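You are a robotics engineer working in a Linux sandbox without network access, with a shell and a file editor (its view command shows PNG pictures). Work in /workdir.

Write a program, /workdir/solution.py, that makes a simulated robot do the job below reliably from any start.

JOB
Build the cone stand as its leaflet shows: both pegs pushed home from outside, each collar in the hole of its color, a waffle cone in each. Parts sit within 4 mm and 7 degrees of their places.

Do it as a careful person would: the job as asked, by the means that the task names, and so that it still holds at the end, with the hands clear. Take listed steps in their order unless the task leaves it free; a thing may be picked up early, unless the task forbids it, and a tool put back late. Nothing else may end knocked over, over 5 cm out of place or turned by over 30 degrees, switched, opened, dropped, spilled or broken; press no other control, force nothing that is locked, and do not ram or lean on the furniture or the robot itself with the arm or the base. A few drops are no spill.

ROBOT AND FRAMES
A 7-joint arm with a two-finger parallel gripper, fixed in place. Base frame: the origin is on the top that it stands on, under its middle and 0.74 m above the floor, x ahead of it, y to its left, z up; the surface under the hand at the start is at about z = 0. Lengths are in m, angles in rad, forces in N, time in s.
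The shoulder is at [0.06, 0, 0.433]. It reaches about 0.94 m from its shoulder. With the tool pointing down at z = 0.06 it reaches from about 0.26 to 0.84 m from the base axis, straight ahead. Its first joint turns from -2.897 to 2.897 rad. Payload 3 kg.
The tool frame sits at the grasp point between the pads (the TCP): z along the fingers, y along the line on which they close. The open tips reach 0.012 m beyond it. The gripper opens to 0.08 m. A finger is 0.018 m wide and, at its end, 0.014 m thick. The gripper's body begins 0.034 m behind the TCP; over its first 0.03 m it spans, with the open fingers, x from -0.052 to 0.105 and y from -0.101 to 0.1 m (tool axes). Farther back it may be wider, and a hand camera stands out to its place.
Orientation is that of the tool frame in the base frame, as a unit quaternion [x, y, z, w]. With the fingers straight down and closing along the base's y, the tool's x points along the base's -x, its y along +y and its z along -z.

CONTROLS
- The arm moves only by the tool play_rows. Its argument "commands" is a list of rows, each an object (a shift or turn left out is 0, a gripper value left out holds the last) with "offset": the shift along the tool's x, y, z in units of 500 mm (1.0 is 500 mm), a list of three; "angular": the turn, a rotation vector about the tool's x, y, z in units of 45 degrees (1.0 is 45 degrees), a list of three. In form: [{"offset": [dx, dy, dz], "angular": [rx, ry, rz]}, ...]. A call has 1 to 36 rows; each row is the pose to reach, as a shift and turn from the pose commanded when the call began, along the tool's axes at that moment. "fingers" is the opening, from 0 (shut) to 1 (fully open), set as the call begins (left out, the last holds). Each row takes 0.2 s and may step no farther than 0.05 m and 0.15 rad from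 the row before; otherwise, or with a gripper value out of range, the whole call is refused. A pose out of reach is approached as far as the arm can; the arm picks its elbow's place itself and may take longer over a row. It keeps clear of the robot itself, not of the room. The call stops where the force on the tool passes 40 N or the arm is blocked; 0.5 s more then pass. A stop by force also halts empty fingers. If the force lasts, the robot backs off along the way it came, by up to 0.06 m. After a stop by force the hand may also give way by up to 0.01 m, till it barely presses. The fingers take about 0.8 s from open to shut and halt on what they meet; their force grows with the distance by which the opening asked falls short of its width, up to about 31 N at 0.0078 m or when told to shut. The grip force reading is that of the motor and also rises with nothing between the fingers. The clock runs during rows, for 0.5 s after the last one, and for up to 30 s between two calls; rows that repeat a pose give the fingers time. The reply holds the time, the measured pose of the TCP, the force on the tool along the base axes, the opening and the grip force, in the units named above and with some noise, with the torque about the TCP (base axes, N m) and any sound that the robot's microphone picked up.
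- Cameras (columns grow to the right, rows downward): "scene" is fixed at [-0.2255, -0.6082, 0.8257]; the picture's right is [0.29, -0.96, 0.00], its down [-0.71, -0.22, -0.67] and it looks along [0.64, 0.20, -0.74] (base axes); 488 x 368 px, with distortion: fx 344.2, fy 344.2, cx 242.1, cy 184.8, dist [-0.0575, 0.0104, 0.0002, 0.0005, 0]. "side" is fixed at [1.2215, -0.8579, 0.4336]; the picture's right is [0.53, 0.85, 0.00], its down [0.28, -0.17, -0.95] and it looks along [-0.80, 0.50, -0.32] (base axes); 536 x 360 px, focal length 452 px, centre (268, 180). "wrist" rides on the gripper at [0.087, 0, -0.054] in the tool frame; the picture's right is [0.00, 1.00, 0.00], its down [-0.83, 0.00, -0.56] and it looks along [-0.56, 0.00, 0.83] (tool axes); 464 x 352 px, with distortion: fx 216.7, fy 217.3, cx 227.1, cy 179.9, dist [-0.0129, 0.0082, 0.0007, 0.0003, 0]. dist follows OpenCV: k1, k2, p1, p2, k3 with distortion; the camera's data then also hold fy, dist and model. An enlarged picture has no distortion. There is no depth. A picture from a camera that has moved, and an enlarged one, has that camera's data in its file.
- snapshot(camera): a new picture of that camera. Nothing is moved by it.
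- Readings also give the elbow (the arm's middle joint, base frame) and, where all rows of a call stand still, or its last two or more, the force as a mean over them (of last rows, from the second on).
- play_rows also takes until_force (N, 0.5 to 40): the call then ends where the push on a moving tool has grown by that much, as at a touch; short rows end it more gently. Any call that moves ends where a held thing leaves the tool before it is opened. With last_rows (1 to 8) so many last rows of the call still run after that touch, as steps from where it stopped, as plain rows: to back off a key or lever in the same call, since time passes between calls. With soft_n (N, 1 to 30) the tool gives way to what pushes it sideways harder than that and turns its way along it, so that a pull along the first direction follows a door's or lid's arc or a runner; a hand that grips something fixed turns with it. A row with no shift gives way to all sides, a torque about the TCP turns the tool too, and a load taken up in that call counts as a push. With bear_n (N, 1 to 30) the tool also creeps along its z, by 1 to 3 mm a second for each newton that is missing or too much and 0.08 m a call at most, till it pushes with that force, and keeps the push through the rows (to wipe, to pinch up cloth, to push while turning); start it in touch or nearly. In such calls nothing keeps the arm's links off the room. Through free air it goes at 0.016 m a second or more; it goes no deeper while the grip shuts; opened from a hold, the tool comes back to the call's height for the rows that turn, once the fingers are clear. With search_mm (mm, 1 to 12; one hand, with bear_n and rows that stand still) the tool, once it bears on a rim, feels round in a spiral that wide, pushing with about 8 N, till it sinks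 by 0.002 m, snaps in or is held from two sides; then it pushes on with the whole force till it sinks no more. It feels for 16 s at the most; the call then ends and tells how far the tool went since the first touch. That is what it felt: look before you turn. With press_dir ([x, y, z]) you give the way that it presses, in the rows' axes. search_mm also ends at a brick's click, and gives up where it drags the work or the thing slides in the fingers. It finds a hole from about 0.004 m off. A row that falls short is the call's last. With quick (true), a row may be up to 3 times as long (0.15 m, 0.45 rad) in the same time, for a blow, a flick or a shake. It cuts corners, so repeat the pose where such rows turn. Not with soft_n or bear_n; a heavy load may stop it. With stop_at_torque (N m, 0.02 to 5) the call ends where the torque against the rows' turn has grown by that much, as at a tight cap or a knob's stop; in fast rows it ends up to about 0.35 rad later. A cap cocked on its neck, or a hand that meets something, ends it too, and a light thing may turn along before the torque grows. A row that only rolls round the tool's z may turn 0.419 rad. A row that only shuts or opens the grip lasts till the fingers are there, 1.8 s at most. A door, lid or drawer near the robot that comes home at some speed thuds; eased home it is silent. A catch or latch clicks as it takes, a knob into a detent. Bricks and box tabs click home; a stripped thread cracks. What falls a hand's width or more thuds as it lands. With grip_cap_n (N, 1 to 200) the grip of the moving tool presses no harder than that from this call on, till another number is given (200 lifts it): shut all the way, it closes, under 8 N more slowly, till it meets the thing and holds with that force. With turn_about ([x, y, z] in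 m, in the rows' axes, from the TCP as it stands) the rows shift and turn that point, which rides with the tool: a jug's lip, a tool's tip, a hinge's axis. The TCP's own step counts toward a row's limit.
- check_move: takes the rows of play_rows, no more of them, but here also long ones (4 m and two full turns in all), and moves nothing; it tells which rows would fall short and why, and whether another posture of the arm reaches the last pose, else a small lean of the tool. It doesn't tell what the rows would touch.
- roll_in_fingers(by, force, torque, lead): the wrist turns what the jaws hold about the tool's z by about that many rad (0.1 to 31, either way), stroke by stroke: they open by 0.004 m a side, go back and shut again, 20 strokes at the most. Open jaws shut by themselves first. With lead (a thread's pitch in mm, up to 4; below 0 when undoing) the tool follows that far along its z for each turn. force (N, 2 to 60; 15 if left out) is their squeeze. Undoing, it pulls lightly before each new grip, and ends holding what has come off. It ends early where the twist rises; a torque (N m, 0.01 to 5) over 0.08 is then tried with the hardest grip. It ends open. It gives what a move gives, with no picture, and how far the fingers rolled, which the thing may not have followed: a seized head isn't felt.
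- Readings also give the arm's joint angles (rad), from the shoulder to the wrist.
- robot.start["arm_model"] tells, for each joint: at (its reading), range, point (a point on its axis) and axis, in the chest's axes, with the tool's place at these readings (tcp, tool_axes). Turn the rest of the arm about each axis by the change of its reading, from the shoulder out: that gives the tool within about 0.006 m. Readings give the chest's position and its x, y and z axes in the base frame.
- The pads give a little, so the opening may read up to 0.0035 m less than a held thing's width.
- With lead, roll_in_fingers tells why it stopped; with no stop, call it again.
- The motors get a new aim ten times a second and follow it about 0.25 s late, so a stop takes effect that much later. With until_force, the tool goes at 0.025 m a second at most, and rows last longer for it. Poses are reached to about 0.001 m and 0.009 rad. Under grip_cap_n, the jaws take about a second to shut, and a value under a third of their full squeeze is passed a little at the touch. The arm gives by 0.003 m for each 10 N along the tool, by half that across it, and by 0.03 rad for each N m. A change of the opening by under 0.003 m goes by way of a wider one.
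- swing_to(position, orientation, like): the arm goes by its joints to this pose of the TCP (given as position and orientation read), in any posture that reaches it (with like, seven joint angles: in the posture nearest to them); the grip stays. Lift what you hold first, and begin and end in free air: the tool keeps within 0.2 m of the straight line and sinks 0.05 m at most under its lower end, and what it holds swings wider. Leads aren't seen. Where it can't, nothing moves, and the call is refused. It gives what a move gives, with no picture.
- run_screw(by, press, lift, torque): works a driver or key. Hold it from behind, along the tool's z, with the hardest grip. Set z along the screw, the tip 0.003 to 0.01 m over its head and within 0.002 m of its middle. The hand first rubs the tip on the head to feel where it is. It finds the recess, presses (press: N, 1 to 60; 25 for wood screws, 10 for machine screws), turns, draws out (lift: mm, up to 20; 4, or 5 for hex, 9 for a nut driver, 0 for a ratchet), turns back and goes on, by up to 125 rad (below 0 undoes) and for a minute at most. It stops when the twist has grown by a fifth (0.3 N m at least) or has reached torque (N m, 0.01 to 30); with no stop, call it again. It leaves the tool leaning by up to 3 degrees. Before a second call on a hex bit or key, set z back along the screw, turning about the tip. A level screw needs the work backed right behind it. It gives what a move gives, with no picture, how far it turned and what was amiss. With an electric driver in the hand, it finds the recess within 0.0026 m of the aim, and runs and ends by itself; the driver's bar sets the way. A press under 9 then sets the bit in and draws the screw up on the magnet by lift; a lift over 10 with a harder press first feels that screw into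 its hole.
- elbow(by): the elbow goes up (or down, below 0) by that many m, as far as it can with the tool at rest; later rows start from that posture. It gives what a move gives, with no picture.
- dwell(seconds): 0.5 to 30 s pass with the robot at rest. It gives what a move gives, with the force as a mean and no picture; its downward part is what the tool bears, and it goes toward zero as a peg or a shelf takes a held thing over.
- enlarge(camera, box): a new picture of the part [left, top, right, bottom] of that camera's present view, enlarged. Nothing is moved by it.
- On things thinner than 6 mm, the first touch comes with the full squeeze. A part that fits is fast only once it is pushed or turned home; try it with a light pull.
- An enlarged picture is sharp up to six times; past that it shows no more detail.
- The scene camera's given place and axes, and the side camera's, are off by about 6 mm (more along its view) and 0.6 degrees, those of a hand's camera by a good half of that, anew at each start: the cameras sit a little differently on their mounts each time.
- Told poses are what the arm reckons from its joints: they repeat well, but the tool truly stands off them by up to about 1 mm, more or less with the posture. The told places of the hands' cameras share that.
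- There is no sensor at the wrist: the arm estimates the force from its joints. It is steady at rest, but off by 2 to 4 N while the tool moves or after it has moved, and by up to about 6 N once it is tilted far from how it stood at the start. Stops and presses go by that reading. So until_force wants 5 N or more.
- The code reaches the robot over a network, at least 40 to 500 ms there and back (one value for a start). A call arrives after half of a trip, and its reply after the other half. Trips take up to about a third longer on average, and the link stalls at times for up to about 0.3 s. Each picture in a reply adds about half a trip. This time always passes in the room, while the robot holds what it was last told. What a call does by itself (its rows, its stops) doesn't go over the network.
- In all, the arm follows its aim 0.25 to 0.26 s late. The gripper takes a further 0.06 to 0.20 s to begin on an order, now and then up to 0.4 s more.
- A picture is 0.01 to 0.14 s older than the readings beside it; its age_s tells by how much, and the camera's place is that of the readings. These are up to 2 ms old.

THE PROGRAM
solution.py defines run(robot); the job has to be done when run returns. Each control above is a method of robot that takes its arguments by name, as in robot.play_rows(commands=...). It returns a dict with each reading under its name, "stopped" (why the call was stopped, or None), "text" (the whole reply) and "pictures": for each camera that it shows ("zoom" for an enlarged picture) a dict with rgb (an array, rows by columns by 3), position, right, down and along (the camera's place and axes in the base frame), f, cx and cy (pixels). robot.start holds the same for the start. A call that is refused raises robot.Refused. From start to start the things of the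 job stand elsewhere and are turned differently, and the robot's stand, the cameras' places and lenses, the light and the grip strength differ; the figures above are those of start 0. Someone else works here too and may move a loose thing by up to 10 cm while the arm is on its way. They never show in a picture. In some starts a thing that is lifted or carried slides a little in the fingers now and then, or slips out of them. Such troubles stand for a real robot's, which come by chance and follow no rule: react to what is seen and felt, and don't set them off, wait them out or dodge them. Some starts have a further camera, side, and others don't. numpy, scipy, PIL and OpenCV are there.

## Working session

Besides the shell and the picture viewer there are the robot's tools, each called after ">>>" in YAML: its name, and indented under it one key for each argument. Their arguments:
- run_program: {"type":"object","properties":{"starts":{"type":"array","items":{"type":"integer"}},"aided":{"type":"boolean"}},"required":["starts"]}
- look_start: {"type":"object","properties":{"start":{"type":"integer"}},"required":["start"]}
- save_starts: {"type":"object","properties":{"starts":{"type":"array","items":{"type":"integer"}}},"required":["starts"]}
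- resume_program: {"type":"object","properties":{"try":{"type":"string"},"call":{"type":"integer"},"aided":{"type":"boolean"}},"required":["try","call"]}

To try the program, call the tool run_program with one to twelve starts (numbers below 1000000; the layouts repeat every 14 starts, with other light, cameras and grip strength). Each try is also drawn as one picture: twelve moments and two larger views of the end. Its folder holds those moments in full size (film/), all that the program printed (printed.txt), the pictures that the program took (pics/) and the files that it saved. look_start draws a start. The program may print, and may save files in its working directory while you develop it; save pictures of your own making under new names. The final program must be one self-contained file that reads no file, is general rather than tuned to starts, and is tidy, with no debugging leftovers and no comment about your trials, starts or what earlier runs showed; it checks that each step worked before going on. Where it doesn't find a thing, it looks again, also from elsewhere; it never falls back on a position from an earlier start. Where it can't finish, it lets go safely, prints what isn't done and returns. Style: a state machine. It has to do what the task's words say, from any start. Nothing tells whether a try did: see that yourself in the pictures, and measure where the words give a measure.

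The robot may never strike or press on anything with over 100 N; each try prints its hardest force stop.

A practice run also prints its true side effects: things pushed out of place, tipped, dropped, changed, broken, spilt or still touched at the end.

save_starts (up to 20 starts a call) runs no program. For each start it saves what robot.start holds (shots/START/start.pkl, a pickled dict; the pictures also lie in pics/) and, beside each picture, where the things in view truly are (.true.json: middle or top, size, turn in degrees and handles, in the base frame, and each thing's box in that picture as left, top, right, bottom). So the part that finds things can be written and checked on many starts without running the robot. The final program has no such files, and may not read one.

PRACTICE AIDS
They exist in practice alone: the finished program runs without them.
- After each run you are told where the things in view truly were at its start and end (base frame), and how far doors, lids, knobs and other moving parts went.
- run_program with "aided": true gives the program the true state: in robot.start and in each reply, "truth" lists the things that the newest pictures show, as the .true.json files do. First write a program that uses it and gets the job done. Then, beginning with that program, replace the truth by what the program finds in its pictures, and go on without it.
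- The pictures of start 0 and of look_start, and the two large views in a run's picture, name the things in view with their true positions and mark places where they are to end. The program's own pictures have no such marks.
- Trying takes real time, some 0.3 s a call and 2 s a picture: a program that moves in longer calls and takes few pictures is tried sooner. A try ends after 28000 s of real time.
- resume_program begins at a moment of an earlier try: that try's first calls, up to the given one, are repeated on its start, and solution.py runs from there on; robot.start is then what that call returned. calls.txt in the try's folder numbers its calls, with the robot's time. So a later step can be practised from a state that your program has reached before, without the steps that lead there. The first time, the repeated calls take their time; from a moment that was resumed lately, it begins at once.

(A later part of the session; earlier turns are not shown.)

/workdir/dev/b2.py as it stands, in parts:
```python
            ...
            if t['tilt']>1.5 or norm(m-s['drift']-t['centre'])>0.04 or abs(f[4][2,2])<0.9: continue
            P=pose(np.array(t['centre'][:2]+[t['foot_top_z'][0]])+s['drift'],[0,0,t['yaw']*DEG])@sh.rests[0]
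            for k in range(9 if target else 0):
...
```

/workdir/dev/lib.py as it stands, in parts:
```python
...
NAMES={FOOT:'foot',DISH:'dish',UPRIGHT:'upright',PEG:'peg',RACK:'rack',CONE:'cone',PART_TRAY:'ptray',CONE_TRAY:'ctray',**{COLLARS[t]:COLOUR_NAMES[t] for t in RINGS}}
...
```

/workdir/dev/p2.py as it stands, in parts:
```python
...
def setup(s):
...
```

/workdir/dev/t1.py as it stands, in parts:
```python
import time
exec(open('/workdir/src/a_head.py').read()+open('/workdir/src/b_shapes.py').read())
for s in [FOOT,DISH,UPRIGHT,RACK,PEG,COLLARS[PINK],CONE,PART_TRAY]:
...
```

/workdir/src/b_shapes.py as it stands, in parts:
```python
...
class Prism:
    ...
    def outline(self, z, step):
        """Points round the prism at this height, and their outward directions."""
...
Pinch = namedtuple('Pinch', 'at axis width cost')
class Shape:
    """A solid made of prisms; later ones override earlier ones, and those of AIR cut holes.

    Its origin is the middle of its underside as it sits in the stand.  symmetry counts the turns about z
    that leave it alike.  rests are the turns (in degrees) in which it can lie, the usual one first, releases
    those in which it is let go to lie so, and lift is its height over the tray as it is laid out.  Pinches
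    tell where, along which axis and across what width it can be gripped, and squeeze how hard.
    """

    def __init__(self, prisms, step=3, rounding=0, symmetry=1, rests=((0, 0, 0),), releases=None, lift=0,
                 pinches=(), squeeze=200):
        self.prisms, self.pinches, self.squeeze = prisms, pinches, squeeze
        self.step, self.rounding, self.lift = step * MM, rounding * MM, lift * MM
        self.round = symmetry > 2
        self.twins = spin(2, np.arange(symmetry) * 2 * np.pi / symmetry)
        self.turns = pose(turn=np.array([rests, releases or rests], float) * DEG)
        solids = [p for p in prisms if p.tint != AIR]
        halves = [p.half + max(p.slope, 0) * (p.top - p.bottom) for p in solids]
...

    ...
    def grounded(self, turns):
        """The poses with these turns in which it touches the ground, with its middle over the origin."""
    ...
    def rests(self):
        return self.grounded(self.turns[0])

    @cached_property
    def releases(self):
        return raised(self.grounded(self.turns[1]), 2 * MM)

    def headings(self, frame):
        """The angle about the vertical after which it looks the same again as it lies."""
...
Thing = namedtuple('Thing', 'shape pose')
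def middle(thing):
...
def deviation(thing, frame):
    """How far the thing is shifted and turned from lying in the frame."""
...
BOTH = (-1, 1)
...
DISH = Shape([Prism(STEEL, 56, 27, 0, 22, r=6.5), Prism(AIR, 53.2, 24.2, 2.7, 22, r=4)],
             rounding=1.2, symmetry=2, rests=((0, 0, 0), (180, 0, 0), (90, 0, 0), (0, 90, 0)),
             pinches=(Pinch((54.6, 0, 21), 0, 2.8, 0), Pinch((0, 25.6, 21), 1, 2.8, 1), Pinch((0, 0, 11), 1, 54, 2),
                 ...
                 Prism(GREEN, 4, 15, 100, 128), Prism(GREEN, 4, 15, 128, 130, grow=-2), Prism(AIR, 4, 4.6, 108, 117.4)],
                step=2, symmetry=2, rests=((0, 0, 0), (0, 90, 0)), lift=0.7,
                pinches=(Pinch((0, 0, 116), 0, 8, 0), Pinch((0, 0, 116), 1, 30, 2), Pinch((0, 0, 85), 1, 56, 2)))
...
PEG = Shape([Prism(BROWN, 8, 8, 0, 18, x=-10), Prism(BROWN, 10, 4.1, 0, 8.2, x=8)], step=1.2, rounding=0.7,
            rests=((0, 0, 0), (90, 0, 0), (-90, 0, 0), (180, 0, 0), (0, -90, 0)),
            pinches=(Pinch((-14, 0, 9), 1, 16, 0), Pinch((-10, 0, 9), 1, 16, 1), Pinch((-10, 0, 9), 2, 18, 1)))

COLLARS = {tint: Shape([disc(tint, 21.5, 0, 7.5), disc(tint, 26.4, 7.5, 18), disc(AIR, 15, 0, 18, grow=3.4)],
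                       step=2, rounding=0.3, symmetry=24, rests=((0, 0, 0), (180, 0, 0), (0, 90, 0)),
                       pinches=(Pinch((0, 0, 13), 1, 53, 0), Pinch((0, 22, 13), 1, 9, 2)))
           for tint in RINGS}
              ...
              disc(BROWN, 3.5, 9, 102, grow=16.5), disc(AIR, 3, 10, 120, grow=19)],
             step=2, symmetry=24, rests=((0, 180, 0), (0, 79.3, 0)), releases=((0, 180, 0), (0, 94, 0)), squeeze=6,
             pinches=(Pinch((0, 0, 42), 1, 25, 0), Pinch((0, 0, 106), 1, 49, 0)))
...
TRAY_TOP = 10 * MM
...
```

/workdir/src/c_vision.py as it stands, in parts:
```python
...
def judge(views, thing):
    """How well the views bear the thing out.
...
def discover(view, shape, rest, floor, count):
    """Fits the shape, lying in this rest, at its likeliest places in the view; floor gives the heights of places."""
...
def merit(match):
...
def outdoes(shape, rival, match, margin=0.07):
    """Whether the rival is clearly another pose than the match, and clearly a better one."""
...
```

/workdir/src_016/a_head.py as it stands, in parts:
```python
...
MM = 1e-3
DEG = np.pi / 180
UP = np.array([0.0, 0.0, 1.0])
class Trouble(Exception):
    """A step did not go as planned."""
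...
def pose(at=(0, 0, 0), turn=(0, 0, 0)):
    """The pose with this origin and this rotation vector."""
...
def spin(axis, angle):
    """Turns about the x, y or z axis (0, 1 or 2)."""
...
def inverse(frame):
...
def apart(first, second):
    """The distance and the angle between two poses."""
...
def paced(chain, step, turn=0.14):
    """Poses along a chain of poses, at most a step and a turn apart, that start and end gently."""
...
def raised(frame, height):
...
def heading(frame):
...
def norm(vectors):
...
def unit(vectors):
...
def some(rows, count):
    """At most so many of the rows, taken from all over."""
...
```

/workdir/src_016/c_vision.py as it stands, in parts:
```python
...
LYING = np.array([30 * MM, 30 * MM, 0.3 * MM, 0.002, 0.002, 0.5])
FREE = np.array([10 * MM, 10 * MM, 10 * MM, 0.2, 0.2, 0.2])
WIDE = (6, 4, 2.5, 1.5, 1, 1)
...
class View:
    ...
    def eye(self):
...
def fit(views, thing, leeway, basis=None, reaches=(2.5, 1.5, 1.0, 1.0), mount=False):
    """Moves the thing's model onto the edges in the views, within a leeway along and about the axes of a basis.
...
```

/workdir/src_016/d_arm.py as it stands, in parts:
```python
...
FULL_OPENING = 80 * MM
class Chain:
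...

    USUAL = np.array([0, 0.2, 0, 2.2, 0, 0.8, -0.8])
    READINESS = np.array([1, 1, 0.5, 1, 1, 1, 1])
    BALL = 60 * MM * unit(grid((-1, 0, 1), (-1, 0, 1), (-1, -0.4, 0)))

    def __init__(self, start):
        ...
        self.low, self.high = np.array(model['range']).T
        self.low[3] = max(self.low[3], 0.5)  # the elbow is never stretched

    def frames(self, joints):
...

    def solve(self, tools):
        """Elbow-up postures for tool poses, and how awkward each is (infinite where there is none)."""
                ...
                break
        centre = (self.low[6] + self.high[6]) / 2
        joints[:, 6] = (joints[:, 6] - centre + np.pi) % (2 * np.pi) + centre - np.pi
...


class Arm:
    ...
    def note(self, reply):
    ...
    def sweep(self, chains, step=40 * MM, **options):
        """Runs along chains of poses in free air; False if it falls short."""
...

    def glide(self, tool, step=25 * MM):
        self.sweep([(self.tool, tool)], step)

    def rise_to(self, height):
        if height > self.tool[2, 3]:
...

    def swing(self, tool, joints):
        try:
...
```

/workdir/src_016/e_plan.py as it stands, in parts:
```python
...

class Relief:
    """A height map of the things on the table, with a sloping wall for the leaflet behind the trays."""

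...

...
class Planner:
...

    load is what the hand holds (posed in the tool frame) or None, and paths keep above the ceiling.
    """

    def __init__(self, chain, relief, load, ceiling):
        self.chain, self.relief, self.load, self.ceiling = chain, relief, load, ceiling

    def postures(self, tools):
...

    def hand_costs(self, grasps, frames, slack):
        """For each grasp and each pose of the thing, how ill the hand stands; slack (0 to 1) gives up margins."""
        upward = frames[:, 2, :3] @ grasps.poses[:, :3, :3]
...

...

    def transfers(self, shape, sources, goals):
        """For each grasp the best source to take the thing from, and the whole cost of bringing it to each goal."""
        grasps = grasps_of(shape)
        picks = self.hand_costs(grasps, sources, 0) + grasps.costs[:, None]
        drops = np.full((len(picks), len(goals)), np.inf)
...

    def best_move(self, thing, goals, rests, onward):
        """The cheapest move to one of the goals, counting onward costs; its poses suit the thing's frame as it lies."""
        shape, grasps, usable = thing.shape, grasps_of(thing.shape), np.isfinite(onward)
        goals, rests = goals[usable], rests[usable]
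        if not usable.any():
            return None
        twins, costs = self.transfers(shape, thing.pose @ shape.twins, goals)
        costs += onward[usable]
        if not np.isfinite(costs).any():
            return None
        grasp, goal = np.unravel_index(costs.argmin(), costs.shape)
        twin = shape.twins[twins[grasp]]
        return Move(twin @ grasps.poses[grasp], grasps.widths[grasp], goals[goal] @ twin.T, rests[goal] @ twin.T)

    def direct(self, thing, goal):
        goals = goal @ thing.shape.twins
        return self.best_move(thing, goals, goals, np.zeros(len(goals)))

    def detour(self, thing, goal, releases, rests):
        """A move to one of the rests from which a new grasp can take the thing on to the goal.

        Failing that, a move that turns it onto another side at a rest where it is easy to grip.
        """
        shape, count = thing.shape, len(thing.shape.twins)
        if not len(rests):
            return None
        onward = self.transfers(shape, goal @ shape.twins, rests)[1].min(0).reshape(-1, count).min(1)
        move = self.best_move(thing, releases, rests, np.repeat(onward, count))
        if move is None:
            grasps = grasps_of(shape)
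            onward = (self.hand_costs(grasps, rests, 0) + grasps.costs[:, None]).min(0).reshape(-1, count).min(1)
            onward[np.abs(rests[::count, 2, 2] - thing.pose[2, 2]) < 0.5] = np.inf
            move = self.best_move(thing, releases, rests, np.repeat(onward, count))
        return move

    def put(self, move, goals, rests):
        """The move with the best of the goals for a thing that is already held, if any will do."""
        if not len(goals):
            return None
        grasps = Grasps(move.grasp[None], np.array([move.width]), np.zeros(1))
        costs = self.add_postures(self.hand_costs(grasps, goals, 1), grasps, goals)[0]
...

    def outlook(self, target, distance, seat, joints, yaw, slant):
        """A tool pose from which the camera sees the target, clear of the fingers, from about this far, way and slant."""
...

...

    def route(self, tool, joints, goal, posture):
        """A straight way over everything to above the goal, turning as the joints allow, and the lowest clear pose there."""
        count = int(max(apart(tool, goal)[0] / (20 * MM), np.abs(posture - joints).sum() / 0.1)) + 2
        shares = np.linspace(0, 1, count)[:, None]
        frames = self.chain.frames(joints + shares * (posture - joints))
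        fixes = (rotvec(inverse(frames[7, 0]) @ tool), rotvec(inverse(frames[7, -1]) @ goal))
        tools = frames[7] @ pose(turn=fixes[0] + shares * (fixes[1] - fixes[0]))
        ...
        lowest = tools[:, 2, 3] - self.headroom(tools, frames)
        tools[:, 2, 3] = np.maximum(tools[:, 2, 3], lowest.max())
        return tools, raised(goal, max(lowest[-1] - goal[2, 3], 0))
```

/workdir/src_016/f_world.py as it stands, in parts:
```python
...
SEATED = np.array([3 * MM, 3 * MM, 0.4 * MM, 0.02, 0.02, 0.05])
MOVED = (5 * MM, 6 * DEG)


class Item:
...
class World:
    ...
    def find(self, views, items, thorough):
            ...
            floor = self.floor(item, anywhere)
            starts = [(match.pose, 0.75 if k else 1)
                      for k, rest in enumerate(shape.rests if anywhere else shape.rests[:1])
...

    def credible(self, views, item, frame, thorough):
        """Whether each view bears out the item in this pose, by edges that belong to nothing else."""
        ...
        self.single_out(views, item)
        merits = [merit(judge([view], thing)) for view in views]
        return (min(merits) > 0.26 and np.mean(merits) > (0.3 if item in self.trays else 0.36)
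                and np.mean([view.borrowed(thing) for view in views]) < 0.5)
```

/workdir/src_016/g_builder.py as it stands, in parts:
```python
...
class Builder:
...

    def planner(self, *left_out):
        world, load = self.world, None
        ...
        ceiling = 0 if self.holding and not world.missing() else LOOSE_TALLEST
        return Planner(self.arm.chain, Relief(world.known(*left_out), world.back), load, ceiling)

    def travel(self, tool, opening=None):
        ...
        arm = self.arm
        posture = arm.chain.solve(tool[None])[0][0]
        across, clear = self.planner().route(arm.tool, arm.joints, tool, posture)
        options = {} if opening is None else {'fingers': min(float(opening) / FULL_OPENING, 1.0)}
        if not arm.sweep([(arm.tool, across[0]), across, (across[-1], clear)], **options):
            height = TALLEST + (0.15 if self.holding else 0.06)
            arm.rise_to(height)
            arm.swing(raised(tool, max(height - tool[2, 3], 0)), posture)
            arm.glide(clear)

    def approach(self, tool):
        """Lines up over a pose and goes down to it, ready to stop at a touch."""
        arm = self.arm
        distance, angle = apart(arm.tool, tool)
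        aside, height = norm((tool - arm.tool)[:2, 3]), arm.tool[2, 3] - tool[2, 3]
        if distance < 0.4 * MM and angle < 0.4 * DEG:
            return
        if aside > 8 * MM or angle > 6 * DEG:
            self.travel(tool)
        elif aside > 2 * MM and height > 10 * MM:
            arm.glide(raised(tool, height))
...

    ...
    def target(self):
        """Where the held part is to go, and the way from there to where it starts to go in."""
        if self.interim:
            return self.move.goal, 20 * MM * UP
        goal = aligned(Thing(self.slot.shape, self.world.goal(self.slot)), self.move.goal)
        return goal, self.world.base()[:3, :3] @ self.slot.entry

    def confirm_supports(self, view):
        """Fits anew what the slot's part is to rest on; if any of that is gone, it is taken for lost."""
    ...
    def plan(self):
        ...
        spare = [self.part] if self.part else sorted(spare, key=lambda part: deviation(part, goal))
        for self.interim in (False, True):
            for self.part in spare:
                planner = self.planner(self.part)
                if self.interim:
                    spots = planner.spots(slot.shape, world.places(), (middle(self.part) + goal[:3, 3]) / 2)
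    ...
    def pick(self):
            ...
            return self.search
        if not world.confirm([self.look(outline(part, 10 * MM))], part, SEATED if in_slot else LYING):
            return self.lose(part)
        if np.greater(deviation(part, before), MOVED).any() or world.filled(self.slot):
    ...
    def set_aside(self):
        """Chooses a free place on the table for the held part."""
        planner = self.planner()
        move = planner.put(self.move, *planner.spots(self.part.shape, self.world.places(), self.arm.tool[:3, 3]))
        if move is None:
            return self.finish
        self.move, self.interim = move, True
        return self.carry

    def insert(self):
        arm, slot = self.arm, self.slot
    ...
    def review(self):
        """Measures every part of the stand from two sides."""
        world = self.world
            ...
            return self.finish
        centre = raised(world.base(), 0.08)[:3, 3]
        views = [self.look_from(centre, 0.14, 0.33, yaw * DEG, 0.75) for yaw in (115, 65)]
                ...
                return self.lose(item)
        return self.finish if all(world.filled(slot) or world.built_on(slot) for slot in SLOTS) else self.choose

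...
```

```bash
cd /workdir; python3 dev/fits.py 016_start3 88,141 2 1; grep -A12 "pic 88 " runs/016_start3/dev.txt | cut -c1-150 | head -12
```

```text
   pic 88 #247 f216
     ctray None sup 0.00 col 0.00 seen 0.00 d [0. 0. 0.] 0.0 
     cone True sup 0.83 col 0.66 seen 0.17 d [-2.  -0.6 -0. ] 0.0 ERR [-0.5  0.8 -0.6] yaw 7.0 tilt 179.8/0
     cone True sup 0.69 col 0.67 seen 0.17 d [-1.8 -1.6 -0.2] 0.0 ERR [-0.8  0.7 -0.7] yaw -1.6 tilt 179.9/0
     cone False sup 0.91 col 0.82 seen 0.30 d [0. 0. 0.] 0.0 ERR [ 0.1  2.8 -0.5] yaw 4.8 tilt 179.9/0
     cone None sup 0.00 col 0.00 seen 0.00 d [0. 0. 0.] 0.0 ERR [ 1.3  0.4 -0.5] yaw 7.6 tilt 179.9/0
== search #247 cpu113 cone in the purple collar (interim)
   #248 t671 15 finge=1.00 [ 768.1 -208.   310. ] F [-0.4  1.5 -0.8] w80.0 q357 -0.1 0.0 1.3 -0.3  
   pic 89 #249 f266
   #250 t676 15 finge=1.00 [ 796.  -242.3  309.9] F [-1.1 -0.7 -0.7] w80.0 q357 0.1 -0.2 1.2 -1.6  
   pic 90 #251 f274
     ctray True sup 0.84 col 0.74 seen 0.45 d [ 0.9  0.6 -0.1] 0.1 
```

View /workdir/tmp/a.png

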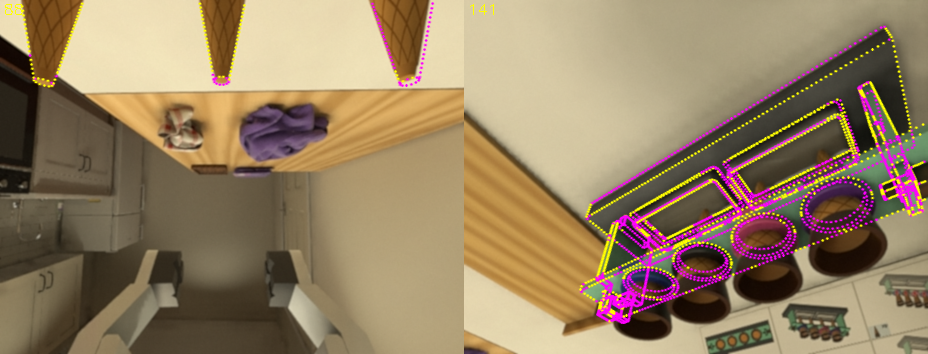

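```bash
cd /workdir; python3 - <<'E'
def sub(p,a,b,n=1):
    s=open(p).read(); assert s.count(a)>=1,(p,a); assert n==0 or s.count(a)==n,(p,a,s.count(a)); open(p,'w').write(s.replace(a,b))
def between(p,a,b,new):
    s=open(p).read(); i=s.index(a); j=s.index(b,i); open(p,'w').write(s[:i]+new+s[j:])
p='src/b_shapes.py'
between(p,"    Its origin is the middle","        self.step, self.rounding",'''    Its origin is the middle of its underside as it sits in the stand.  symmetry counts the turns about z
    that leave it alike.  rests are the turns (in degrees) in which it can lie, those that it is best set down
    in first, and leans the turns off a rest from which it falls into it.  It is laid out in the usual one of
    its rests, lifted so far over the tray.  Pinches tell where, along which axis and across what width it can
    be gripped, and squeeze how hard.
    """

    def __init__(self, prisms, step=3, rounding=0, symmetry=1, rests=((0, 0, 0),), leans=(), usual=0, lift=0,
                 pinches=(), squeeze=200):
        self.prisms, self.usual, self.pinches, self.squeeze = prisms, usual, pinches, squeeze
''')
sub(p,"        self.turns = pose(turn=np.array([rests, releases or rests], float) * DEG)\n","        self.turns, self.leans = (pose(turn=np.array(turns) * DEG) for turns in (rests, ((0, 0, 0), *leans)))\n")
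sub(p,"        return self.grounded(self.turns[0])\n","        return self.grounded(self.turns)\n")
sub(p,"        return raised(self.grounded(self.turns[1]), 2 * MM)\n","        \"\"\"For each rest, the poses in which it may be let go to come to lie so.\"\"\"\n        return [raised(self.grounded(self.leans @ turn), 2 * MM) for turn in self.turns]\n")
sub(p,"rests=((0, 0, 0), (180, 0, 0), (90, 0, 0), (0, 90, 0)),","rests=((0, 0, 0), (0, 90, 0), (90, 0, 0), (180, 0, 0)),")
sub(p,"rests=((0, 0, 0), (0, 90, 0)), lift=0.7,","rests=((0, 90, 0), (0, 0, 0)), usual=1, lift=0.7,")
sub(p,"""            rests=((0, 0, 0), (90, 0, 0), (-90, 0, 0), (180, 0, 0), (0, -90, 0)),
            pinches=(Pinch((-14, 0, 9), 1, 16, 0), Pinch((-10, 0, 9), 1, 16, 1), Pinch((-10, 0, 9), 2, 18, 1)))""",
"""            rests=((0, 0, 0), (0, -90, 0), (90, 0, 0), (-90, 0, 0), (180, 0, 0)),
            leans=((20, 0, 0), (-20, 0, 0), (0, 20, 0), (0, -20, 0)),
            pinches=(Pinch((-14, 0, 9), 1, 16, 0), Pinch((-10, 0, 9), 1, 16, 1), Pinch((-10, 0, 9), 2, 18, 1),
                     Pinch((0, 0, 4), 0, 36, 2)))""")
sub(p,"""                       step=2, rounding=0.3, symmetry=24, rests=((0, 0, 0), (180, 0, 0), (0, 90, 0)),
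""","""                       step=2, rounding=0.3, symmetry=24, rests=((0, 0, 0), (0, 90, 0), (180, 0, 0)), leans=((0, 8, 0),),
""")
sub(p,"rests=((0, 180, 0), (0, 79.3, 0)), releases=((0, 180, 0), (0, 94, 0)), squeeze=6,","rests=((0, 79.3, 0), (0, 180, 0)), leans=((0, 14.7, 0),), usual=1, squeeze=6,")

p='src/d_arm.py'
sub(p,"    READINESS = np.array([1, 1, 0.5, 1, 1, 1, 1])\n","    ELBOW_UP = np.array([1, 1, 0, 1, 1, 1, 1])  # with the third joint at rest, the elbow is at its highest\n")
sub(p,"        self.low[3] = max(self.low[3], 0.5)  # the elbow is never stretched\n","        self.low[[1, 3]] = -0.6, 0.5  # the arm neither leans back into the unseen room nor stretches out\n")
between(p,"    def solve(self, tools):","        centre = (self.low[6]",'''    def advance(self, joints, tools, free):
        """Postures nearer to the tool poses, by the least motion of the free joints, and how far off they were."""
        frames = self.frames(joints)
        turn = np.cross(frames[7, :, :3, :3], tools[:, :3, :3], axis=1).sum(2) / 2
        error = np.c_[(tools - frames[7])[:, :3, 3], 0.3 * turn]
        axes = frames[:7, :, :3, 2] * free[:, None, None]
        slopes = np.dstack([np.cross(axes, (frames[7] - frames[:7])[..., :3, 3]), 0.3 * axes]).swapaxes(0, 1)
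        change = (slopes @ np.linalg.solve(slopes.swapaxes(1, 2) @ slopes + 1e-4 * np.eye(6), error[..., None]))[..., 0]
        return joints + change / np.maximum(1, np.abs(change).max(1, keepdims=True) / 0.35), norm(error)

    def track(self, joints, tools):
        """The postures that the robot takes by itself as it runs through the poses."""
        postures = [joints[None]]
        for tool in np.repeat(tools[:, None], 2, 0):
            postures.append(self.advance(postures[-1], tool, np.ones(7))[0])
        return np.vstack(postures[2::2])

    def elbow_aside(self, joints):
        """How far the elbow is from the upright plane through the shoulder and the wrist."""
        shoulder, elbow, wrist = self.frames(joints[None])[[1, 3, 4], 0, :3, 3]
        return abs(unit(np.cross(wrist - shoulder, UP)) @ (elbow - shoulder))

    def solve(self, tools):
        """Elbow-up postures for tool poses, and how awkward each is (infinite where there is none)."""
        joints = np.tile(self.USUAL, (len(tools), 1))
        joints[:, 0] = np.arctan2(*(tools - self.links[0])[:, 1::-1, 3].T)
        joints[:, 6] += heading(inverse(self.frames(joints)[7]) @ tools)
        unsolved = np.arange(len(tools))
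        for _ in range(25):
            joints[unsolved], errors = self.advance(joints[unsolved], tools[unsolved], self.ELBOW_UP)
            unsolved = unsolved[errors > 1 * MM]
            if not len(unsolved):
                break
''')
sub(p,"    def swing(self, tool, joints):",'''    def lift_elbow(self):
        if self.chain.elbow_aside(self.joints) > 35 * MM:
            self.note(self.robot.elbow(by=0.3))

    def swing(self, tool, joints):''')

p='src/e_plan.py'
between(p,"    def best_move(self","    def outlook(",'''    def best_move(self, thing, goals, rests, onward):
        """The cheapest move to one of the goals, counting onward costs; it suits the thing's frame as it lies."""
        shape, grasps, usable = thing.shape, grasps_of(thing.shape), np.isfinite(onward)
        goals, rests = goals[usable], rests[usable]
        if not usable.any():
            return None
        twins, costs = self.transfers(shape, thing.pose @ shape.twins, goals)
        costs += onward[usable] + lean_costs(goals, rests)
        if not np.isfinite(costs).any():
            return None
        grasp, goal = np.unravel_index(costs.argmin(), costs.shape)
        twin = shape.twins[twins[grasp]]
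        return Move(twin @ grasps.poses[grasp], grasps.widths[grasp], goals[goal] @ twin.T, rests[goal] @ twin.T)

    def direct(self, thing, goal):
        goals = goal @ thing.shape.twins
        return self.best_move(thing, goals, goals, np.zeros(len(goals)))

    def detour(self, thing, goal, places):
        """A move into the best rest that the thing can be brought to.

        It ends where a new grasp can take the thing on to the goal, or else in the open.
        """
        shape = thing.shape
        for releases, rests in self.spots(shape, places, (middle(thing) + goal[:3, 3]) / 2):
            onward = self.transfers(shape, goal @ shape.twins, np.concatenate(rests[:, 0]))[1]
            onward = onward.reshape(len(onward), len(rests), -1).min((0, 2))
            for costs in (onward, 20 * self.relief.under(rests[:, 0, 0, :3, 3], 0.11)):
                costs = np.broadcast_to(costs[:, None, None], rests.shape[:3])
                if move := self.best_move(thing, releases, rests, costs):
                    return move
        return None

    def put(self, move, goals, rests):
        """The move with the best of the goals for a thing that is already held, if any will do."""
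        goals, rests = goals.reshape(-1, 4, 4), rests.reshape(-1, 4, 4)
        grasps = Grasps(move.grasp[None], np.array([move.width]), np.zeros(1))
        costs = self.add_postures(self.hand_costs(grasps, goals, 1), grasps, goals)[0] + lean_costs(goals, rests)
        best = costs.argmin()
        return move._replace(goal=goals[best], rest=rests[best]) if np.isfinite(costs[best]) else None

    def spots(self, shape, places, near):
        """For each rest in turn, the poses to let the shape go in and those that it then lies in.

        They are ordered by spot, lean and twin.  The spots are on low and level ground, in the open and near a point.
        """
        places = np.c_[places, self.relief.under(places)]
        places = places[places[:, 2] < TRAY_TOP + 4 * MM]
        places = pose(places[np.argsort(norm(places - near) + 3 * self.relief.under(places, 0.11))])
        points = some(shape.points, 200)
        for rest, releases in zip(shape.rests, shape.releases):
            spots = []
            for turn in spin(2, np.arange(0, shape.headings(rest) - 1e-6, 20 * DEG)):
                ground = carry(places @ turn @ rest, points)
                level = self.relief.under(ground, 14 * MM).max(1) - self.relief.under(ground).min(1) < 2 * MM
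                for _ in range(int(shape.radius / (6 * MM))):
                    if level.any():
                        spots.append(places[level.argmax()] @ turn)
                        level &= norm((places - spots[-1])[:, :2, 3]) > 0.07
            if spots:
                spots = np.array(spots)[:, None, None]
                yield np.broadcast_arrays(spots @ releases[:, None] @ shape.twins, spots @ rest @ shape.twins)

''')
sub(p,"class Relief:",'''def lean_costs(goals, rests):
    return 1.0 * (apart(goals, rests)[1] > 1 * DEG)


class Relief:''')
between(p,"    def route(self","\n\n\n" if False else "        count = int(max(apart(tool, goal)",'''    def route(self, tool, joints, goal, posture):
        """A straight way over everything to above the goal, turning as the joints allow.

        With it goes the lowest pose over the goal that is clear all round.
        """
''')
sub(p,"""        tools[:, 2, 3] = np.maximum(tools[:, 2, 3], lowest.max())
""","""        tools[:, 2, 3] = np.maximum(tools[:, 2, 3], lowest.max())
        taken = self.chain.track(joints, np.concatenate([paced((tool, tools[0]), 40 * MM), tools]))[-count:]
        tools[:, 2, 3] = np.maximum(tools[:, 2, 3], (tools[:, 2, 3] - self.headroom(tools, self.chain.frames(taken))).max())
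""")

p='src/f_world.py'
between(p,"            starts = [(match.pose, 0.75 if k","    def credible",'''            starts = [(match.pose, 1 if k == shape.usual else UNLIKELY)
                      for k, rest in enumerate(shape.rests) if anywhere or k == shape.usual
                      for view in views for match in discover(view, shape, rest, floor, count + 2) if merit(match) > 0.2]
            if item.last is not None:
                starts += [(self.goal(slot), LIKELY) for slot in SLOTS
                           if slot.shape is shape and deviation(Thing(shape, item.last), self.goal(slot))[0] < 30 * MM]
            for frame, odds in starts:
                match = fit(views, Thing(shape, frame), LYING)
                if anywhere and item in self.parts and match.support < 0.8:
                    leaning = fit(views, Thing(shape, frame), FREE, reaches=WIDE)
                    match, odds = (leaning, UNLIKELY) if outdoes(shape, leaning, match) else (match, odds)
                found.append((odds ** 2 * match.evidence * np.sqrt(match.colour), odds, shape, match.pose))
        for _, odds, shape, frame in sorted(found, key=lambda entry: -entry[0]):
            item = next((item for item in items if item.shape is shape and item.pose is None), None)
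            if item and self.credible(views, item, frame, odds, thorough):
                self.settle(item, frame)

''')
sub(p,"def credible(self, views, item, frame, thorough):","def credible(self, views, item, frame, odds, thorough):")
sub(p,"""        merits = [merit(judge([view], thing)) for view in views]
        return (min(merits) > 0.26 and np.mean(merits) > (0.3 if item in self.trays else 0.36)
""","""        odds *= 1.2 if thorough or item in self.trays else 1
        merits = [odds * merit(judge([view], thing)) for view in views]
        return (min(merits) > 0.27 and np.mean(merits) > 0.36
""")
sub(p,"MOVED = (5 * MM, 6 * DEG)\n","MOVED = (5 * MM, 6 * DEG)\nLIKELY, UNLIKELY = 1.3, 0.86\n")

p='src/g_builder.py'
between(p,"        posture = arm.chain.solve(tool[None])[0][0]","    def approach(",'''        posture = arm.chain.solve(tool[None])[0][0]
        options = {} if opening is None else {'fingers': min(float(opening) / FULL_OPENING, 1.0)}
        for _ in range(2):
            across, clear = self.planner().route(arm.tool, arm.joints, tool, posture)
            arrived = arm.sweep([(arm.tool, across[0]), across], **options)
            arm.lift_elbow()
            if arrived:
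                break
        else:
            height = TALLEST + (0.15 if self.holding else 0.06)
            above = raised(tool, max(height - tool[2, 3], 0))
            postures, costs = arm.chain.solve(above[None])
            if np.isinf(costs[0]):
                raise Trouble('the place is out of reach')
            arm.rise_to(height)
            arm.swing(above, postures[0])
        arm.glide(clear, 40 * MM)

''')
sub(p,"""                if self.interim:
                    spots = planner.spots(slot.shape, world.places(), (middle(self.part) + goal[:3, 3]) / 2)
                    self.move = planner.detour(self.part, goal, *spots)
                else:
                    self.move = planner.direct(self.part, goal)
""","""                self.move = planner.detour(self.part, goal, world.places()) if self.interim else planner.direct(self.part, goal)
""")
between(p,"        planner = self.planner()\n        move = planner.put(self.move, *planner.spots(","    def insert(",'''        planner = self.planner()
        for goals, rests in planner.spots(self.part.shape, self.world.places(), self.arm.tool[:3, 3]):
            if move := planner.put(self.move, goals, rests):
                self.move, self.interim = move, True
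                return self.carry
        return self.finish

''')
sub(p,"""        if not world.confirm([self.look(outline(part, 10 * MM))], part, SEATED if in_slot else LYING):
""","""        least = max(0.48 - 0.04 * self.tries[self.slot], 0.3)
        if not world.confirm([self.look(outline(part, 10 * MM))], part, SEATED if in_slot else LYING, least):
""")
between(p,"        centre = raised(world.base(), 0.08)","        return self.finish if all(",'''        for side in BOTH:
            centre = carry(world.base(), np.array([[side * 0.09, 0, 0.09]]))[0]
            view = self.look_from(centre, 0.12, 0.27, (90 + 20 * side) * DEG, 0.7)
            for item in [world.foot] + world.built_in():
                near = side * carry(inverse(world.base()), middle(item)[None])[0, 0] > -0.01
                if near and world.confirm([view], item, STEADY if item is world.foot else SEATED, 0.22) is False:
                    return self.lose(item)
''')
sub(p,'"""Measures every part of the stand from two sides."""','"""Measures every part of the stand, one half after the other."""')

p='src/d_arm.py'
sub(p,'''    def glide(self, tool, step=25 * MM):
        self.sweep([(self.tool, tool)], step)
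''','''    def glide(self, tool, step=25 * MM):
        if np.greater(apart(self.tool, tool), (1.5 * MM, 0.6 * DEG)).any():
            self.sweep([(self.tool, tool)], step)
''')
E
sed -i 's/@sh.rests\[0\]/@sh.rests[sh.usual]/' dev/lib.py dev/b2.py
cat > dev/p4.py <<'E'
# plan chains from odd rests
exec(open('/workdir/dev/p2.py').read().split("if __name__")[0])
rng=np.random.default_rng(int(sys.argv[3]) if len(sys.argv)>3 else 0)
def desc(t): return '[%4.0f %4.0f %3.0f] t%3.0f'%(*t[:3,3]*1e3,np.degrees(np.arccos(-t[2,2]*0.999999))*np.sign(t[2,0]))
for n in eval(sys.argv[2]):
  for k in range(len(SLOTS[n].shape.rests)):
   for s in eval(sys.argv[1]):
    B,W=setup(s); sh=SLOTS[n].shape
    for slot,p in list(zip(SLOTS,W.parts))[:n]: p.pose=W.base()@slot.place
    part=W.parts[n]; part.pose=None; rel=Relief(W.known(),W.back)
    for q in W.parts[n+1:]:
        if q.shape is sh: q.shape=Shape(sh.prisms)
    while True:
        xy=W.places()[rng.integers(len(W.places()))]+rng.normal(size=2)*0.01; z=rel.under(xy[None])[0]
        P=pose((*xy,z),(0,0,rng.uniform(0,7)))@sh.rests[k]; g=carry(P,sh.points)
        if z<0.013 and rel.under(g,4*MM).max()-rel.under(g).min()<0.002: break
    part.pose=P; out=[]; t0=time.time()
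    for step in range(5):
        B.choose()
        if B.slot is not SLOTS[n]: break
        if B.plan()!=B.inspect: out.append('FAIL'); break
        m=B.move; out.append('w%.0f %s>%s lean%.0f up%.0f'%(m.width*1e3,desc(part.pose@m.grasp),desc(m.goal@m.grasp),apart(m.goal,m.rest)[1]/DEG,np.degrees(np.arccos(m.rest[2,2]*.99999))))
        part.pose=m.rest
    else: out.append('LOOP')
    print(NAMES[sh],'rest',k,'s',s,' | '.join(out),'%.0fs'%(time.time()-t0),flush=True)
E
(python3 dev/p1.py 'range(14)' > tmp/p1.txt 2>&1 &) ; timeout 560 python3 dev/p4.py '(0,3)' '(5,0,2,7,11)'
```

```text
There is no way to grip the left peg.
peg rest 0 s 0 FAIL 2s
peg rest 0 s 3 w16 [  62 -381  25] t -0>[ 306 -326 129] t -0 lean0 up0 0s
peg rest 1 s 0 w18 [ 148 -274  26] t  5>[ 127 -326  28] t  5 lean0 up90 | w16 [ 117 -329  27] t 40>[ 186 -381  37] t-30 lean20 up0 | w16 [ 185 -372  25] t -0>[ 311 -290 129] t -0 lean0 up0 6s
peg rest 1 s 3 w16 [ 325 -439  17] t 40>[ 182 -373  37] t-30 lean20 up0 | w16 [ 180 -364  25] t -0>[ 306 -326 129] t -0 lean0 up0 1s
peg rest 2 s 0 w36 [ 542 -406  19] t-25>[ 354 -453  17] t 45 lean20 up0 | w16 [ 358 -436  15] t -0>[ 311 -290 129] t -0 lean0 up0 2s
peg rest 2 s 3 w18 [ 544 -393  16] t -5>[ 177 -408  28] t -5 lean0 up90 | w18 [ 180 -413  29] t-25>[ 179 -309  31] t 45 lean20 up90 | w16 [ 184 -298  26] t  5>[ 183 -399  28] t  5 lean0 up90 | w16 [ 184 -405  29] t-25>[ 122 -376  34] t 45 lean20 up0 | w16 [ 116 -365  25] t -0>[ 306 -326 129] t -0 lean0 up0 | LOOP 9s
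peg rest 3 s 0 w36 [ 569 -368  19] t-25>[ 524 -450  26] t -5 lean20 up90 | w18 [ 523 -442  19] t-25>[ 420 -454  21] t 45 lean20 up90 | w16 [ 427 -445  16] t  0>[ 367 -445  18] t  0 lean0 up90 | w16 [ 365 -443  16] t-15>[ 224 -424  29] t 55 lean20 up0 | w16 [ 214 -421  25] t -0>[ 311 -290 129] t -0 lean0 up0 | LOOP 10s
There is no way to grip the left peg.
peg rest 3 s 3 FAIL 2s
peg rest 4 s 0 w16 [ 142 -315  31] t 45>[ 189 -397  34] t-25 lean20 up90 | w16 [ 187 -385  26] t  0>[ 307 -445  18] t  0 lean0 up90 | w16 [ 305 -443  16] t-15>[ 224 -424  29] t 55 lean20 up0 | w16 [ 214 -421  25] t -0>[ 311 -290 129] t -0 lean0 up0 11s
peg rest 4 s 3 w16 [ 203 -234  34] t-25>[ 126 -334  31] t 45 lean20 up90 | w16 [ 123 -318  26] t  5>[ 123 -358  28] t  5 lean0 up90 | w16 [ 123 -357  26] t  0>[ 183 -418  28] t  0 lean0 up90 | w16 [ 176 -415  29] t-25>[ 183 -377  34] t 45 lean20 up0 | w16 [ 190 -366  25] t -0>[ 306 -326 129] t -0 lean0 up0 | LOOP 14s
dish rest 0 s 0 w3 [ 372 -460  23] t -0>[ 460 -290  39] t -0 lean0 up0 1s
dish rest 0 s 3 w3 [  32 -438  33] t -0>[ 345 -322  39] t -0 lean0 up0 1s
dish rest 1 s 0 w3 [ 463 -406  61] t 55>[ 400 -316  44] t-35 lean0 up0 0s
dish rest 1 s 3 w54 [ 419 -221  92] t  0>[ 103 -437 104] t  0 lean0 up90 | w3 [  75 -447  70] t-50>[ 400 -291  42] t 40 lean0 up0 10s
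dish rest 2 s 0 w22 [ 501 -381  50] t 40>[  75 -427  79] t-50 lean0 up90 | w3 [  45 -386  70] t-50>[ 409 -264  42] t 40 lean0 up0 5s
dish rest 2 s 3 w3 [  24 -437  44] t-35>[ 346 -329  42] t 55 lean0 up0 0s
dish rest 3 s 0 w54 [ 535 -445  24] t 40>[ 154 -405  79] t-50 lean0 up90 | w3 [ 182 -380  70] t-50>[ 409 -316  42] t 40 lean0 up0 6s
dish rest 3 s 3 w54 [ 527 -436  24] t 40>[  75 -393  79] t-50 lean0 up90 | w3 [  40 -378  70] t-50>[ 400 -291  42] t 40 lean0 up0 4s
upright rest 0 s 0 w56 [ 135 -314  26] t  5>[ 331 -464  18] t  5 lean0 up90 | w30 [ 338 -506  17] t 40>[ 340 -290 133] t-50 lean0 up0 3s
There is no way to grip the left upright.
upright rest 0 s 3 FAIL 28s
upright rest 1 s 0 w8 [ 751 -338 128] t -0>[ 327 -290 124] t -0 lean0 up0 1s
upright rest 1 s 3 w8 [ 131 -378 128] t  0>[ 322 -325 124] t  0 lean0 up0 1s
purple rest 0 s 0 w53 [ 220 -322  31] t  0>[ 374 -290 128] t  0 lean0 up0 1s
purple rest 0 s 3 w53 [ 397 -424  22] t -0>[ 369 -320 128] t -0 lean0 up0 1s
purple rest 1 s 0 w53 [  98 -416  39] t 50>[  86 -386  31] t-32 lean8 up0 | w53 [  87 -386  31] t -0>[ 374 -290 128] t -0 lean0 up0 4s
There is no way to grip the purple collar.
purple rest 1 s 3 FAIL 4s
purple rest 2 s 0 w53 [ 708 -285  27] t -0>[ 187 -365  29] t -0 lean0 up180 | w53 [ 187 -365  23] t -0>[  87 -386  25] t -0 lean0 up180 | w53 [  87 -386  23] t -0>[  87 -386  25] t -0 lean0 up180 | w53 [  87 -386  23] t -0>[  87 -386  25] t -0 lean0 up180 | w53 [  87 -386  23] t -0>[  87 -386  25] t -0 lean0 up180 | LOOP 24s
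purple rest 2 s 3 w53 [ 552 -392  17] t-10>[  83 -379  29] t-10 lean0 up180 | w53 [  83 -377  23] t -0>[  83 -377  25] t -0 lean0 up180 | w53 [  83 -377  23] t -0>[  83 -377  25] t -0 lean0 up180 | w53 [  83 -377  23] t -0>[  83 -377  25] t -0 lean0 up180 | w53 [  83 -377  23] t -0>[  83 -377  25] t -0 lean0 up180 | LOOP 23s
cone rest 0 s 0 w25 [ 383 -449  15] t  1>[ 190 -348  27] t  1 lean0 up79 | w49 [ 178 -416  39] t 44>[ 376 -294 156] t-35 lean0 up0 13s
cone rest 0 s 3 w49 [  81 -364  39] t 44>[ 370 -324 156] t-35 lean0 up0 1s
cone rest 1 s 0 w25 [ 392 -408  78] t-45>[ 130 -432  43] t 41 lean15 up79 | w49 [ 195 -408  39] t 44>[ 376 -294 156] t-35 lean0 up0 7s
cone rest 1 s 3 w25 [  73 -378  88] t-45>[ 161 -417  43] t 41 lean15 up79 | w49 [  92 -417  39] t 44>[ 370 -324 156] t-35 lean0 up0 6s
```

```bash
cd /workdir; python3 - <<'E'
def sub(p,a,b,n=1):
    s=open(p).read(); assert s.count(a)>=1,(p,a); assert n==0 or s.count(a)==n,(p,a,s.count(a)); open(p,'w').write(s.replace(a,b))
def between(p,a,b,new):
    s=open(p).read(); i=s.index(a); j=s.index(b,i); open(p,'w').write(s[:i]+new+s[j:])
p='src/e_plan.py'
between(p,"    def detour(self","    def put(",'''    def detour(self, thing, goal, places):
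        """A move to a spot from which new grasps can take the thing on to the goal, sought backward from there."""
        shape, ends = thing.shape, goal @ thing.shape.twins
        for releases, rests in self.spots(shape, places, (middle(thing) + goal[:3, 3]) / 2):
            onward = self.transfers(shape, ends, np.concatenate(rests[:, 0]))[1]
            onward = onward.reshape(len(onward), len(rests), -1).min((0, 2))
            if move := self.best_move(thing, releases, rests, np.broadcast_to(onward[:, None, None], rests.shape[:3])):
                return move
            ends = np.concatenate([ends, some(releases[np.isfinite(onward)], 12).reshape(-1, 4, 4)])
        return None

''')
sub(p,"def transfers(self, shape, sources, goals):","def transfers(self, shape, sources, goals, slack=0):")
sub(p,"picks = self.hand_costs(grasps, sources, 0)","picks = self.hand_costs(grasps, sources, slack)")
sub(p,"""        twins, costs = self.transfers(shape, thing.pose @ shape.twins, goals)
""","""        twins, costs = self.transfers(shape, thing.pose @ shape.twins, goals, self.slack)
""")
sub(p,"""    load is what the hand holds (posed in the tool frame) or None, and paths keep above the ceiling.
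    \"\"\"

    def __init__(self, chain, relief, load, ceiling):
        self.chain, self.relief, self.load, self.ceiling = chain, relief, load, ceiling
""","""    load is what the hand holds (posed in the tool frame) or None, and paths keep above the ceiling.  slack
    (0 to 1) gives up margins where a thing is gripped.
    \"\"\"

    def __init__(self, chain, relief, load, ceiling, slack):
        self.chain, self.relief, self.load, self.ceiling, self.slack = chain, relief, load, ceiling, slack
""")
sub(p,"how ill the hand stands; slack (0 to 1) gives up margins.","how ill the hand stands.")
p='src/g_builder.py'
sub(p,"def planner(self, *left_out):","def planner(self, *left_out, slack=0):")
sub(p,"world.back), load, ceiling)","world.back), load, ceiling, slack)")
sub(p,"""        for self.interim in (False, True):
            for self.part in spare:
                planner = self.planner(self.part)
""","""        for slack, self.interim in ((0, False), (0, True), (1, False), (1, True)):
            for self.part in spare:
                planner = self.planner(self.part, slack=slack)
""")
p='src/b_shapes.py'
sub(p,"pinches=(Pinch((0, 0, 13), 1, 53, 0), Pinch((0, 22, 13), 1, 9, 2)))","pinches=(Pinch((0, 0, 13), 1, 53, 0), Pinch((0, 0, 10), 1, 53, 2), Pinch((0, 22, 13), 1, 9, 2)))")
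E
cat > dev/p4.py <<'E'
# plan chains from odd rests at drop places along the carry
exec(open('/workdir/dev/p2.py').read().split("if __name__")[0])
import io,contextlib
rng=np.random.default_rng(int(sys.argv[3]) if len(sys.argv)>3 else 0)
def tl(t): return '%.0f'%(np.degrees(np.arccos(-t[2,2]*0.999999))*np.sign(t[2,0]))
for n in eval(sys.argv[2]):
  for k in range(len(SLOTS[n].shape.rests)):
   res=[]
   for s in eval(sys.argv[1]):
    B,W=setup(s); sh=SLOTS[n].shape
    for slot,p in list(zip(SLOTS,W.parts))[:n]: p.pose=W.base()@slot.place
    part=W.parts[n]; a=middle(part)[:2]; b=(W.base()@SLOTS[n].place)[:2,3]; part.pose=None; rel=Relief(W.known(),W.back)
    for q in W.parts[n+1:]:
        if q.shape is sh: q.shape=Shape(sh.prisms)
    while True:
        xy=a+(b-a)*rng.uniform()+rng.normal(size=2)*0.03; z=rel.under(xy[None])[0]
        P=pose((*xy,z),(0,0,rng.uniform(0,7)))@sh.rests[k]; g=carry(P,sh.points)
        if rel.under(g,2*MM).max()-rel.under(g).min()<0.002: break
    part.pose=P; out=[]; t0=time.time()
    for step in range(6):
        B.choose()
        if B.slot is not SLOTS[n]: break
        with contextlib.redirect_stdout(io.StringIO()): r=B.plan()
        if r!=B.inspect: out.append('FAIL@%s h%.0f'%(np.round(carry(inverse(W.base()),middle(part)[None])[0]*1e3).astype(int),heading(part.pose@inverse(sh.rests[k]))/DEG)); break
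        m=B.move; out.append('w%.0f %s>%s'%(m.width*1e3,tl(part.pose@m.grasp),tl(m.goal@m.grasp)))
        part.pose=m.rest
    else: out.append('LOOP')
    res.append(','.join(out)+' %.0fs'%(time.time()-t0))
   print(NAMES[sh],k,' | '.join(res),flush=True)
E
timeout 560 python3 dev/p4.py '(0,3,6,9)' '(6,1,3,8,12)'; grep -c FAIL tmp/p1.txt; grep -c start tmp/p1.txt
```

```text
peg 0 w16 0>0 1s | w36 -20>-0,w16 0>0 26s | w36 -25>-5,w16 0>0 24s | w36 -10>-10 0s
peg 1 w18 -25>-5,w16 40>-30,w16 0>0 5s | w18 -0>-0,w16 40>-30,w16 0>0 5s | FAIL@[-169  -63   18] h-127 35s | w16 -25>45,w16 0>0 2s
peg 2 w18 -25>45,w16 40>-30,w16 0>0 4s | w18 -25>45,w16 40>-30,w16 0>0 5s | w36 45>-25,w16 0>0 1s | w18 0>0,w36 40>-30,w16 0>0 10s
peg 3 w36 -0>-0,w18 -25>45,w16 40>-30,w16 0>0 16s | w18 40>-30,w16 40>-30,w16 0>0 4s | w18 -0>-0,w18 -25>45,w16 40>-30,w16 0>0 12s | w36 -0>-0,w18 -25>45,w16 40>-30,w16 0>0 12s
peg 4 w36 40>-30,w18 -25>45,w16 40>-30,w16 0>0 13s | w16 -20>0,w16 40>-30,w16 40>-30,w16 0>0 15s | w36 45>-25,w18 -25>45,w16 40>-30,w16 0>0 11s | w36 45>-25,w18 -25>45,w16 40>-30,w16 0>0 8s
dish 0 w3 -0>-0 1s | w3 -0>-0 0s | w3 -0>-0 0s | w3 -0>-0 0s
dish 1 w54 0>0,w3 -50>40 10s | w54 0>0,w3 -50>40 12s | w54 0>0,w3 -50>40 10s | w22 50>50,w3 -50>40 6s
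dish 2 w3 50>-40 0s | w3 55>-35 0s | w22 40>-50,w3 -50>40 8s | w3 50>-40 0s
dish 3 w54 35>-55,w3 -45>45 8s | w54 45>-45,w3 -50>40 7s | w54 40>-50,w3 -45>45 7s | w54 45>-45,w3 -50>40 4s
upright 0 FAIL@[-90  92   4] h3 37s | FAIL@[ 21 112   4] h3 34s | FAIL@[-24  95   4] h5 56s | FAIL@[-55 104   4] h2 51s
upright 1 w8 20>20 1s | w8 -0>-0 1s | w8 0>0 1s | w8 0>0 0s
pink 0 w53 -0>-0 2s | w53 -0>-0 2s | w53 -15>-15 1s | w53 -10>-10 2s
0
14
```

```bash
cd /workdir; sed -n 1,24p tmp/p1.txt | cut -c1-140; (timeout 500 python3 dev/p4.py '(0,3,6)' '(12,)' > tmp/p4b.txt &); timeout 500 python3 dev/p4.py '(0,3,6)' '(8,)'; cat tmp/p4b.txt
```

```text
--- start 0
left dish                  w 3 [ 152 -322  33.0] tilt   0 cam   90 c0.3 | [ 350 -290  39.0] tilt   0 cam  -90 c0.1 | 1.6s
right dish                 w 3 [  42 -407  33.0] tilt  -0 cam   90 c0.0 | [ 584 -290  39.0] tilt  -0 cam  -90 c0.1 | 0.4s
left upright               w 8 [ 112 -233 128.8] tilt  25 cam   90 c1.7 | [ 327 -291 123.8] tilt  25 cam   90 c0.1 | 1.2s
right upright              w 8 [  57 -233 128.8] tilt  25 cam   90 c1.9 | [ 607 -291 123.8] tilt  25 cam   90 c0.1 | 0.6s
rack                       w19 [ 222 -343  24.0] tilt   0 cam  180 c0.0 | [ 467 -290 112.0] tilt   0 cam   90 c0.1 | 1.1s
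left peg                   w16 [ 139 -482  25.0] tilt  -0 cam   -0 c0.3 | [ 311 -290 129.2] tilt  -0 cam  180 c0.2 | 0.3s
right peg                  w16 [  45 -482  25.0] tilt   0 cam    0 c0.2 | [ 623 -290 129.2] tilt   0 cam  180 c0.0 | 0.3s
purple collar              w53 [ 705 -300  35.0] tilt   5 cam  135 c0.0 | [ 375 -290 131.5] tilt   5 cam  165 c0.0 | 0.6s
pink collar                w53 [ 702 -466  34.8] tilt -10 cam  150 c0.1 | [ 434 -289 131.3] tilt -10 cam  150 c0.1 | 1.3s
black collar               w53 [ 702 -217  34.6] tilt  15 cam   45 c0.3 | [ 501 -291 131.1] tilt  15 cam  165 c0.0 | 0.6s
blue collar                w53 [ 704 -383  31.5] tilt  -0 cam -165 c0.0 | [ 560 -290 128.0] tilt  -0 cam -165 c0.0 | 1.1s
cone in the purple collar  w25 [ 795 -299  90.8] tilt -45 cam -180 c0.8 | [ 128 -433  46.3] tilt  41 cam   20 c0.3 | 6.7s
cone in the purple collar  w49 [ 195 -408  39.1] tilt  44 cam -160 c0.5 | [ 376 -294 156.0] tilt -35 cam  -60 c0.2 | 0.4s
cone in the pink collar    w25 [ 798 -215  88.0] tilt -45 cam -120 c0.3 | [ 165 -425  43.3] tilt  41 cam -180 c0.3 | 5.6s
cone in the pink collar    w49 [  96 -425  39.1] tilt  44 cam    0 c0.5 | [ 439 -293 156.0] tilt -35 cam  -45 c0.2 | 0.4s
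cone in the black collar   w25 [ 795 -381  92.9] tilt -35 cam  150 c0.0 | [ 110 -386  47.1] tilt  51 cam -180 c0.4 | 5.8s
cone in the black collar   w49 [  36 -386  39.1] tilt  44 cam    0 c0.5 | [ 501 -293 156.0] tilt -35 cam  -45 c0.2 | 0.7s
cone in the blue collar    w25 [ 795 -465  92.6] tilt -40 cam  150 c1.0 | [ 168 -438  47.5] tilt  46 cam -160 c0.5 | 7.2s
cone in the blue collar    w49 [  99 -463  39.1] tilt  44 cam   20 c0.3 | [ 563 -293 156.0] tilt -35 cam  -45 c0.1 | 0.4s
--- start 1
left dish                  w 3 [  99 -322  33.0] tilt   0 cam   93 c0.6 | [ 296 -283  39.0] tilt   0 cam  -95 c0.1 | 0.3s
right dish                 w 3 [  -6 -413  33.0] tilt  -0 cam   93 c0.0 | [ 528 -303  39.0] tilt  -0 cam  -95 c0.0 | 0.5s
left upright               w 8 [  54 -235 128.8] tilt  25 cam   93 c1.8 | [ 272 -282 123.8] tilt  25 cam   85 c0.1 | 0.6s
pink 0 w53 -0>-0 2s | w53 -25>-25 1s | w53 -5>-5 1s
pink 1 FAIL@[ 60 -86  26] h156 65s | w53 -0>-0,w53 50>-32,w53 -0>-0 28s | FAIL@[ 274 -142   36] h96 47s
pink 2 w53 -25>57,w53 55>-27,w53 -0>-0 16s | w53 -25>57,w53 50>-32,w53 0>0 19s | w53 -25>57,w53 55>-27,w53 -0>-0 15s
cone 0 FAIL@[ 362 -110   24] h-100 36s | FAIL@[298 -85  24] h124 19s | w49 -34>45 0s
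cone 1 w25 -45>41,w49 44>-35 6s | w25 -45>41,w49 44>-35 5s | w25 -45>41,w49 44>-35 6s
```

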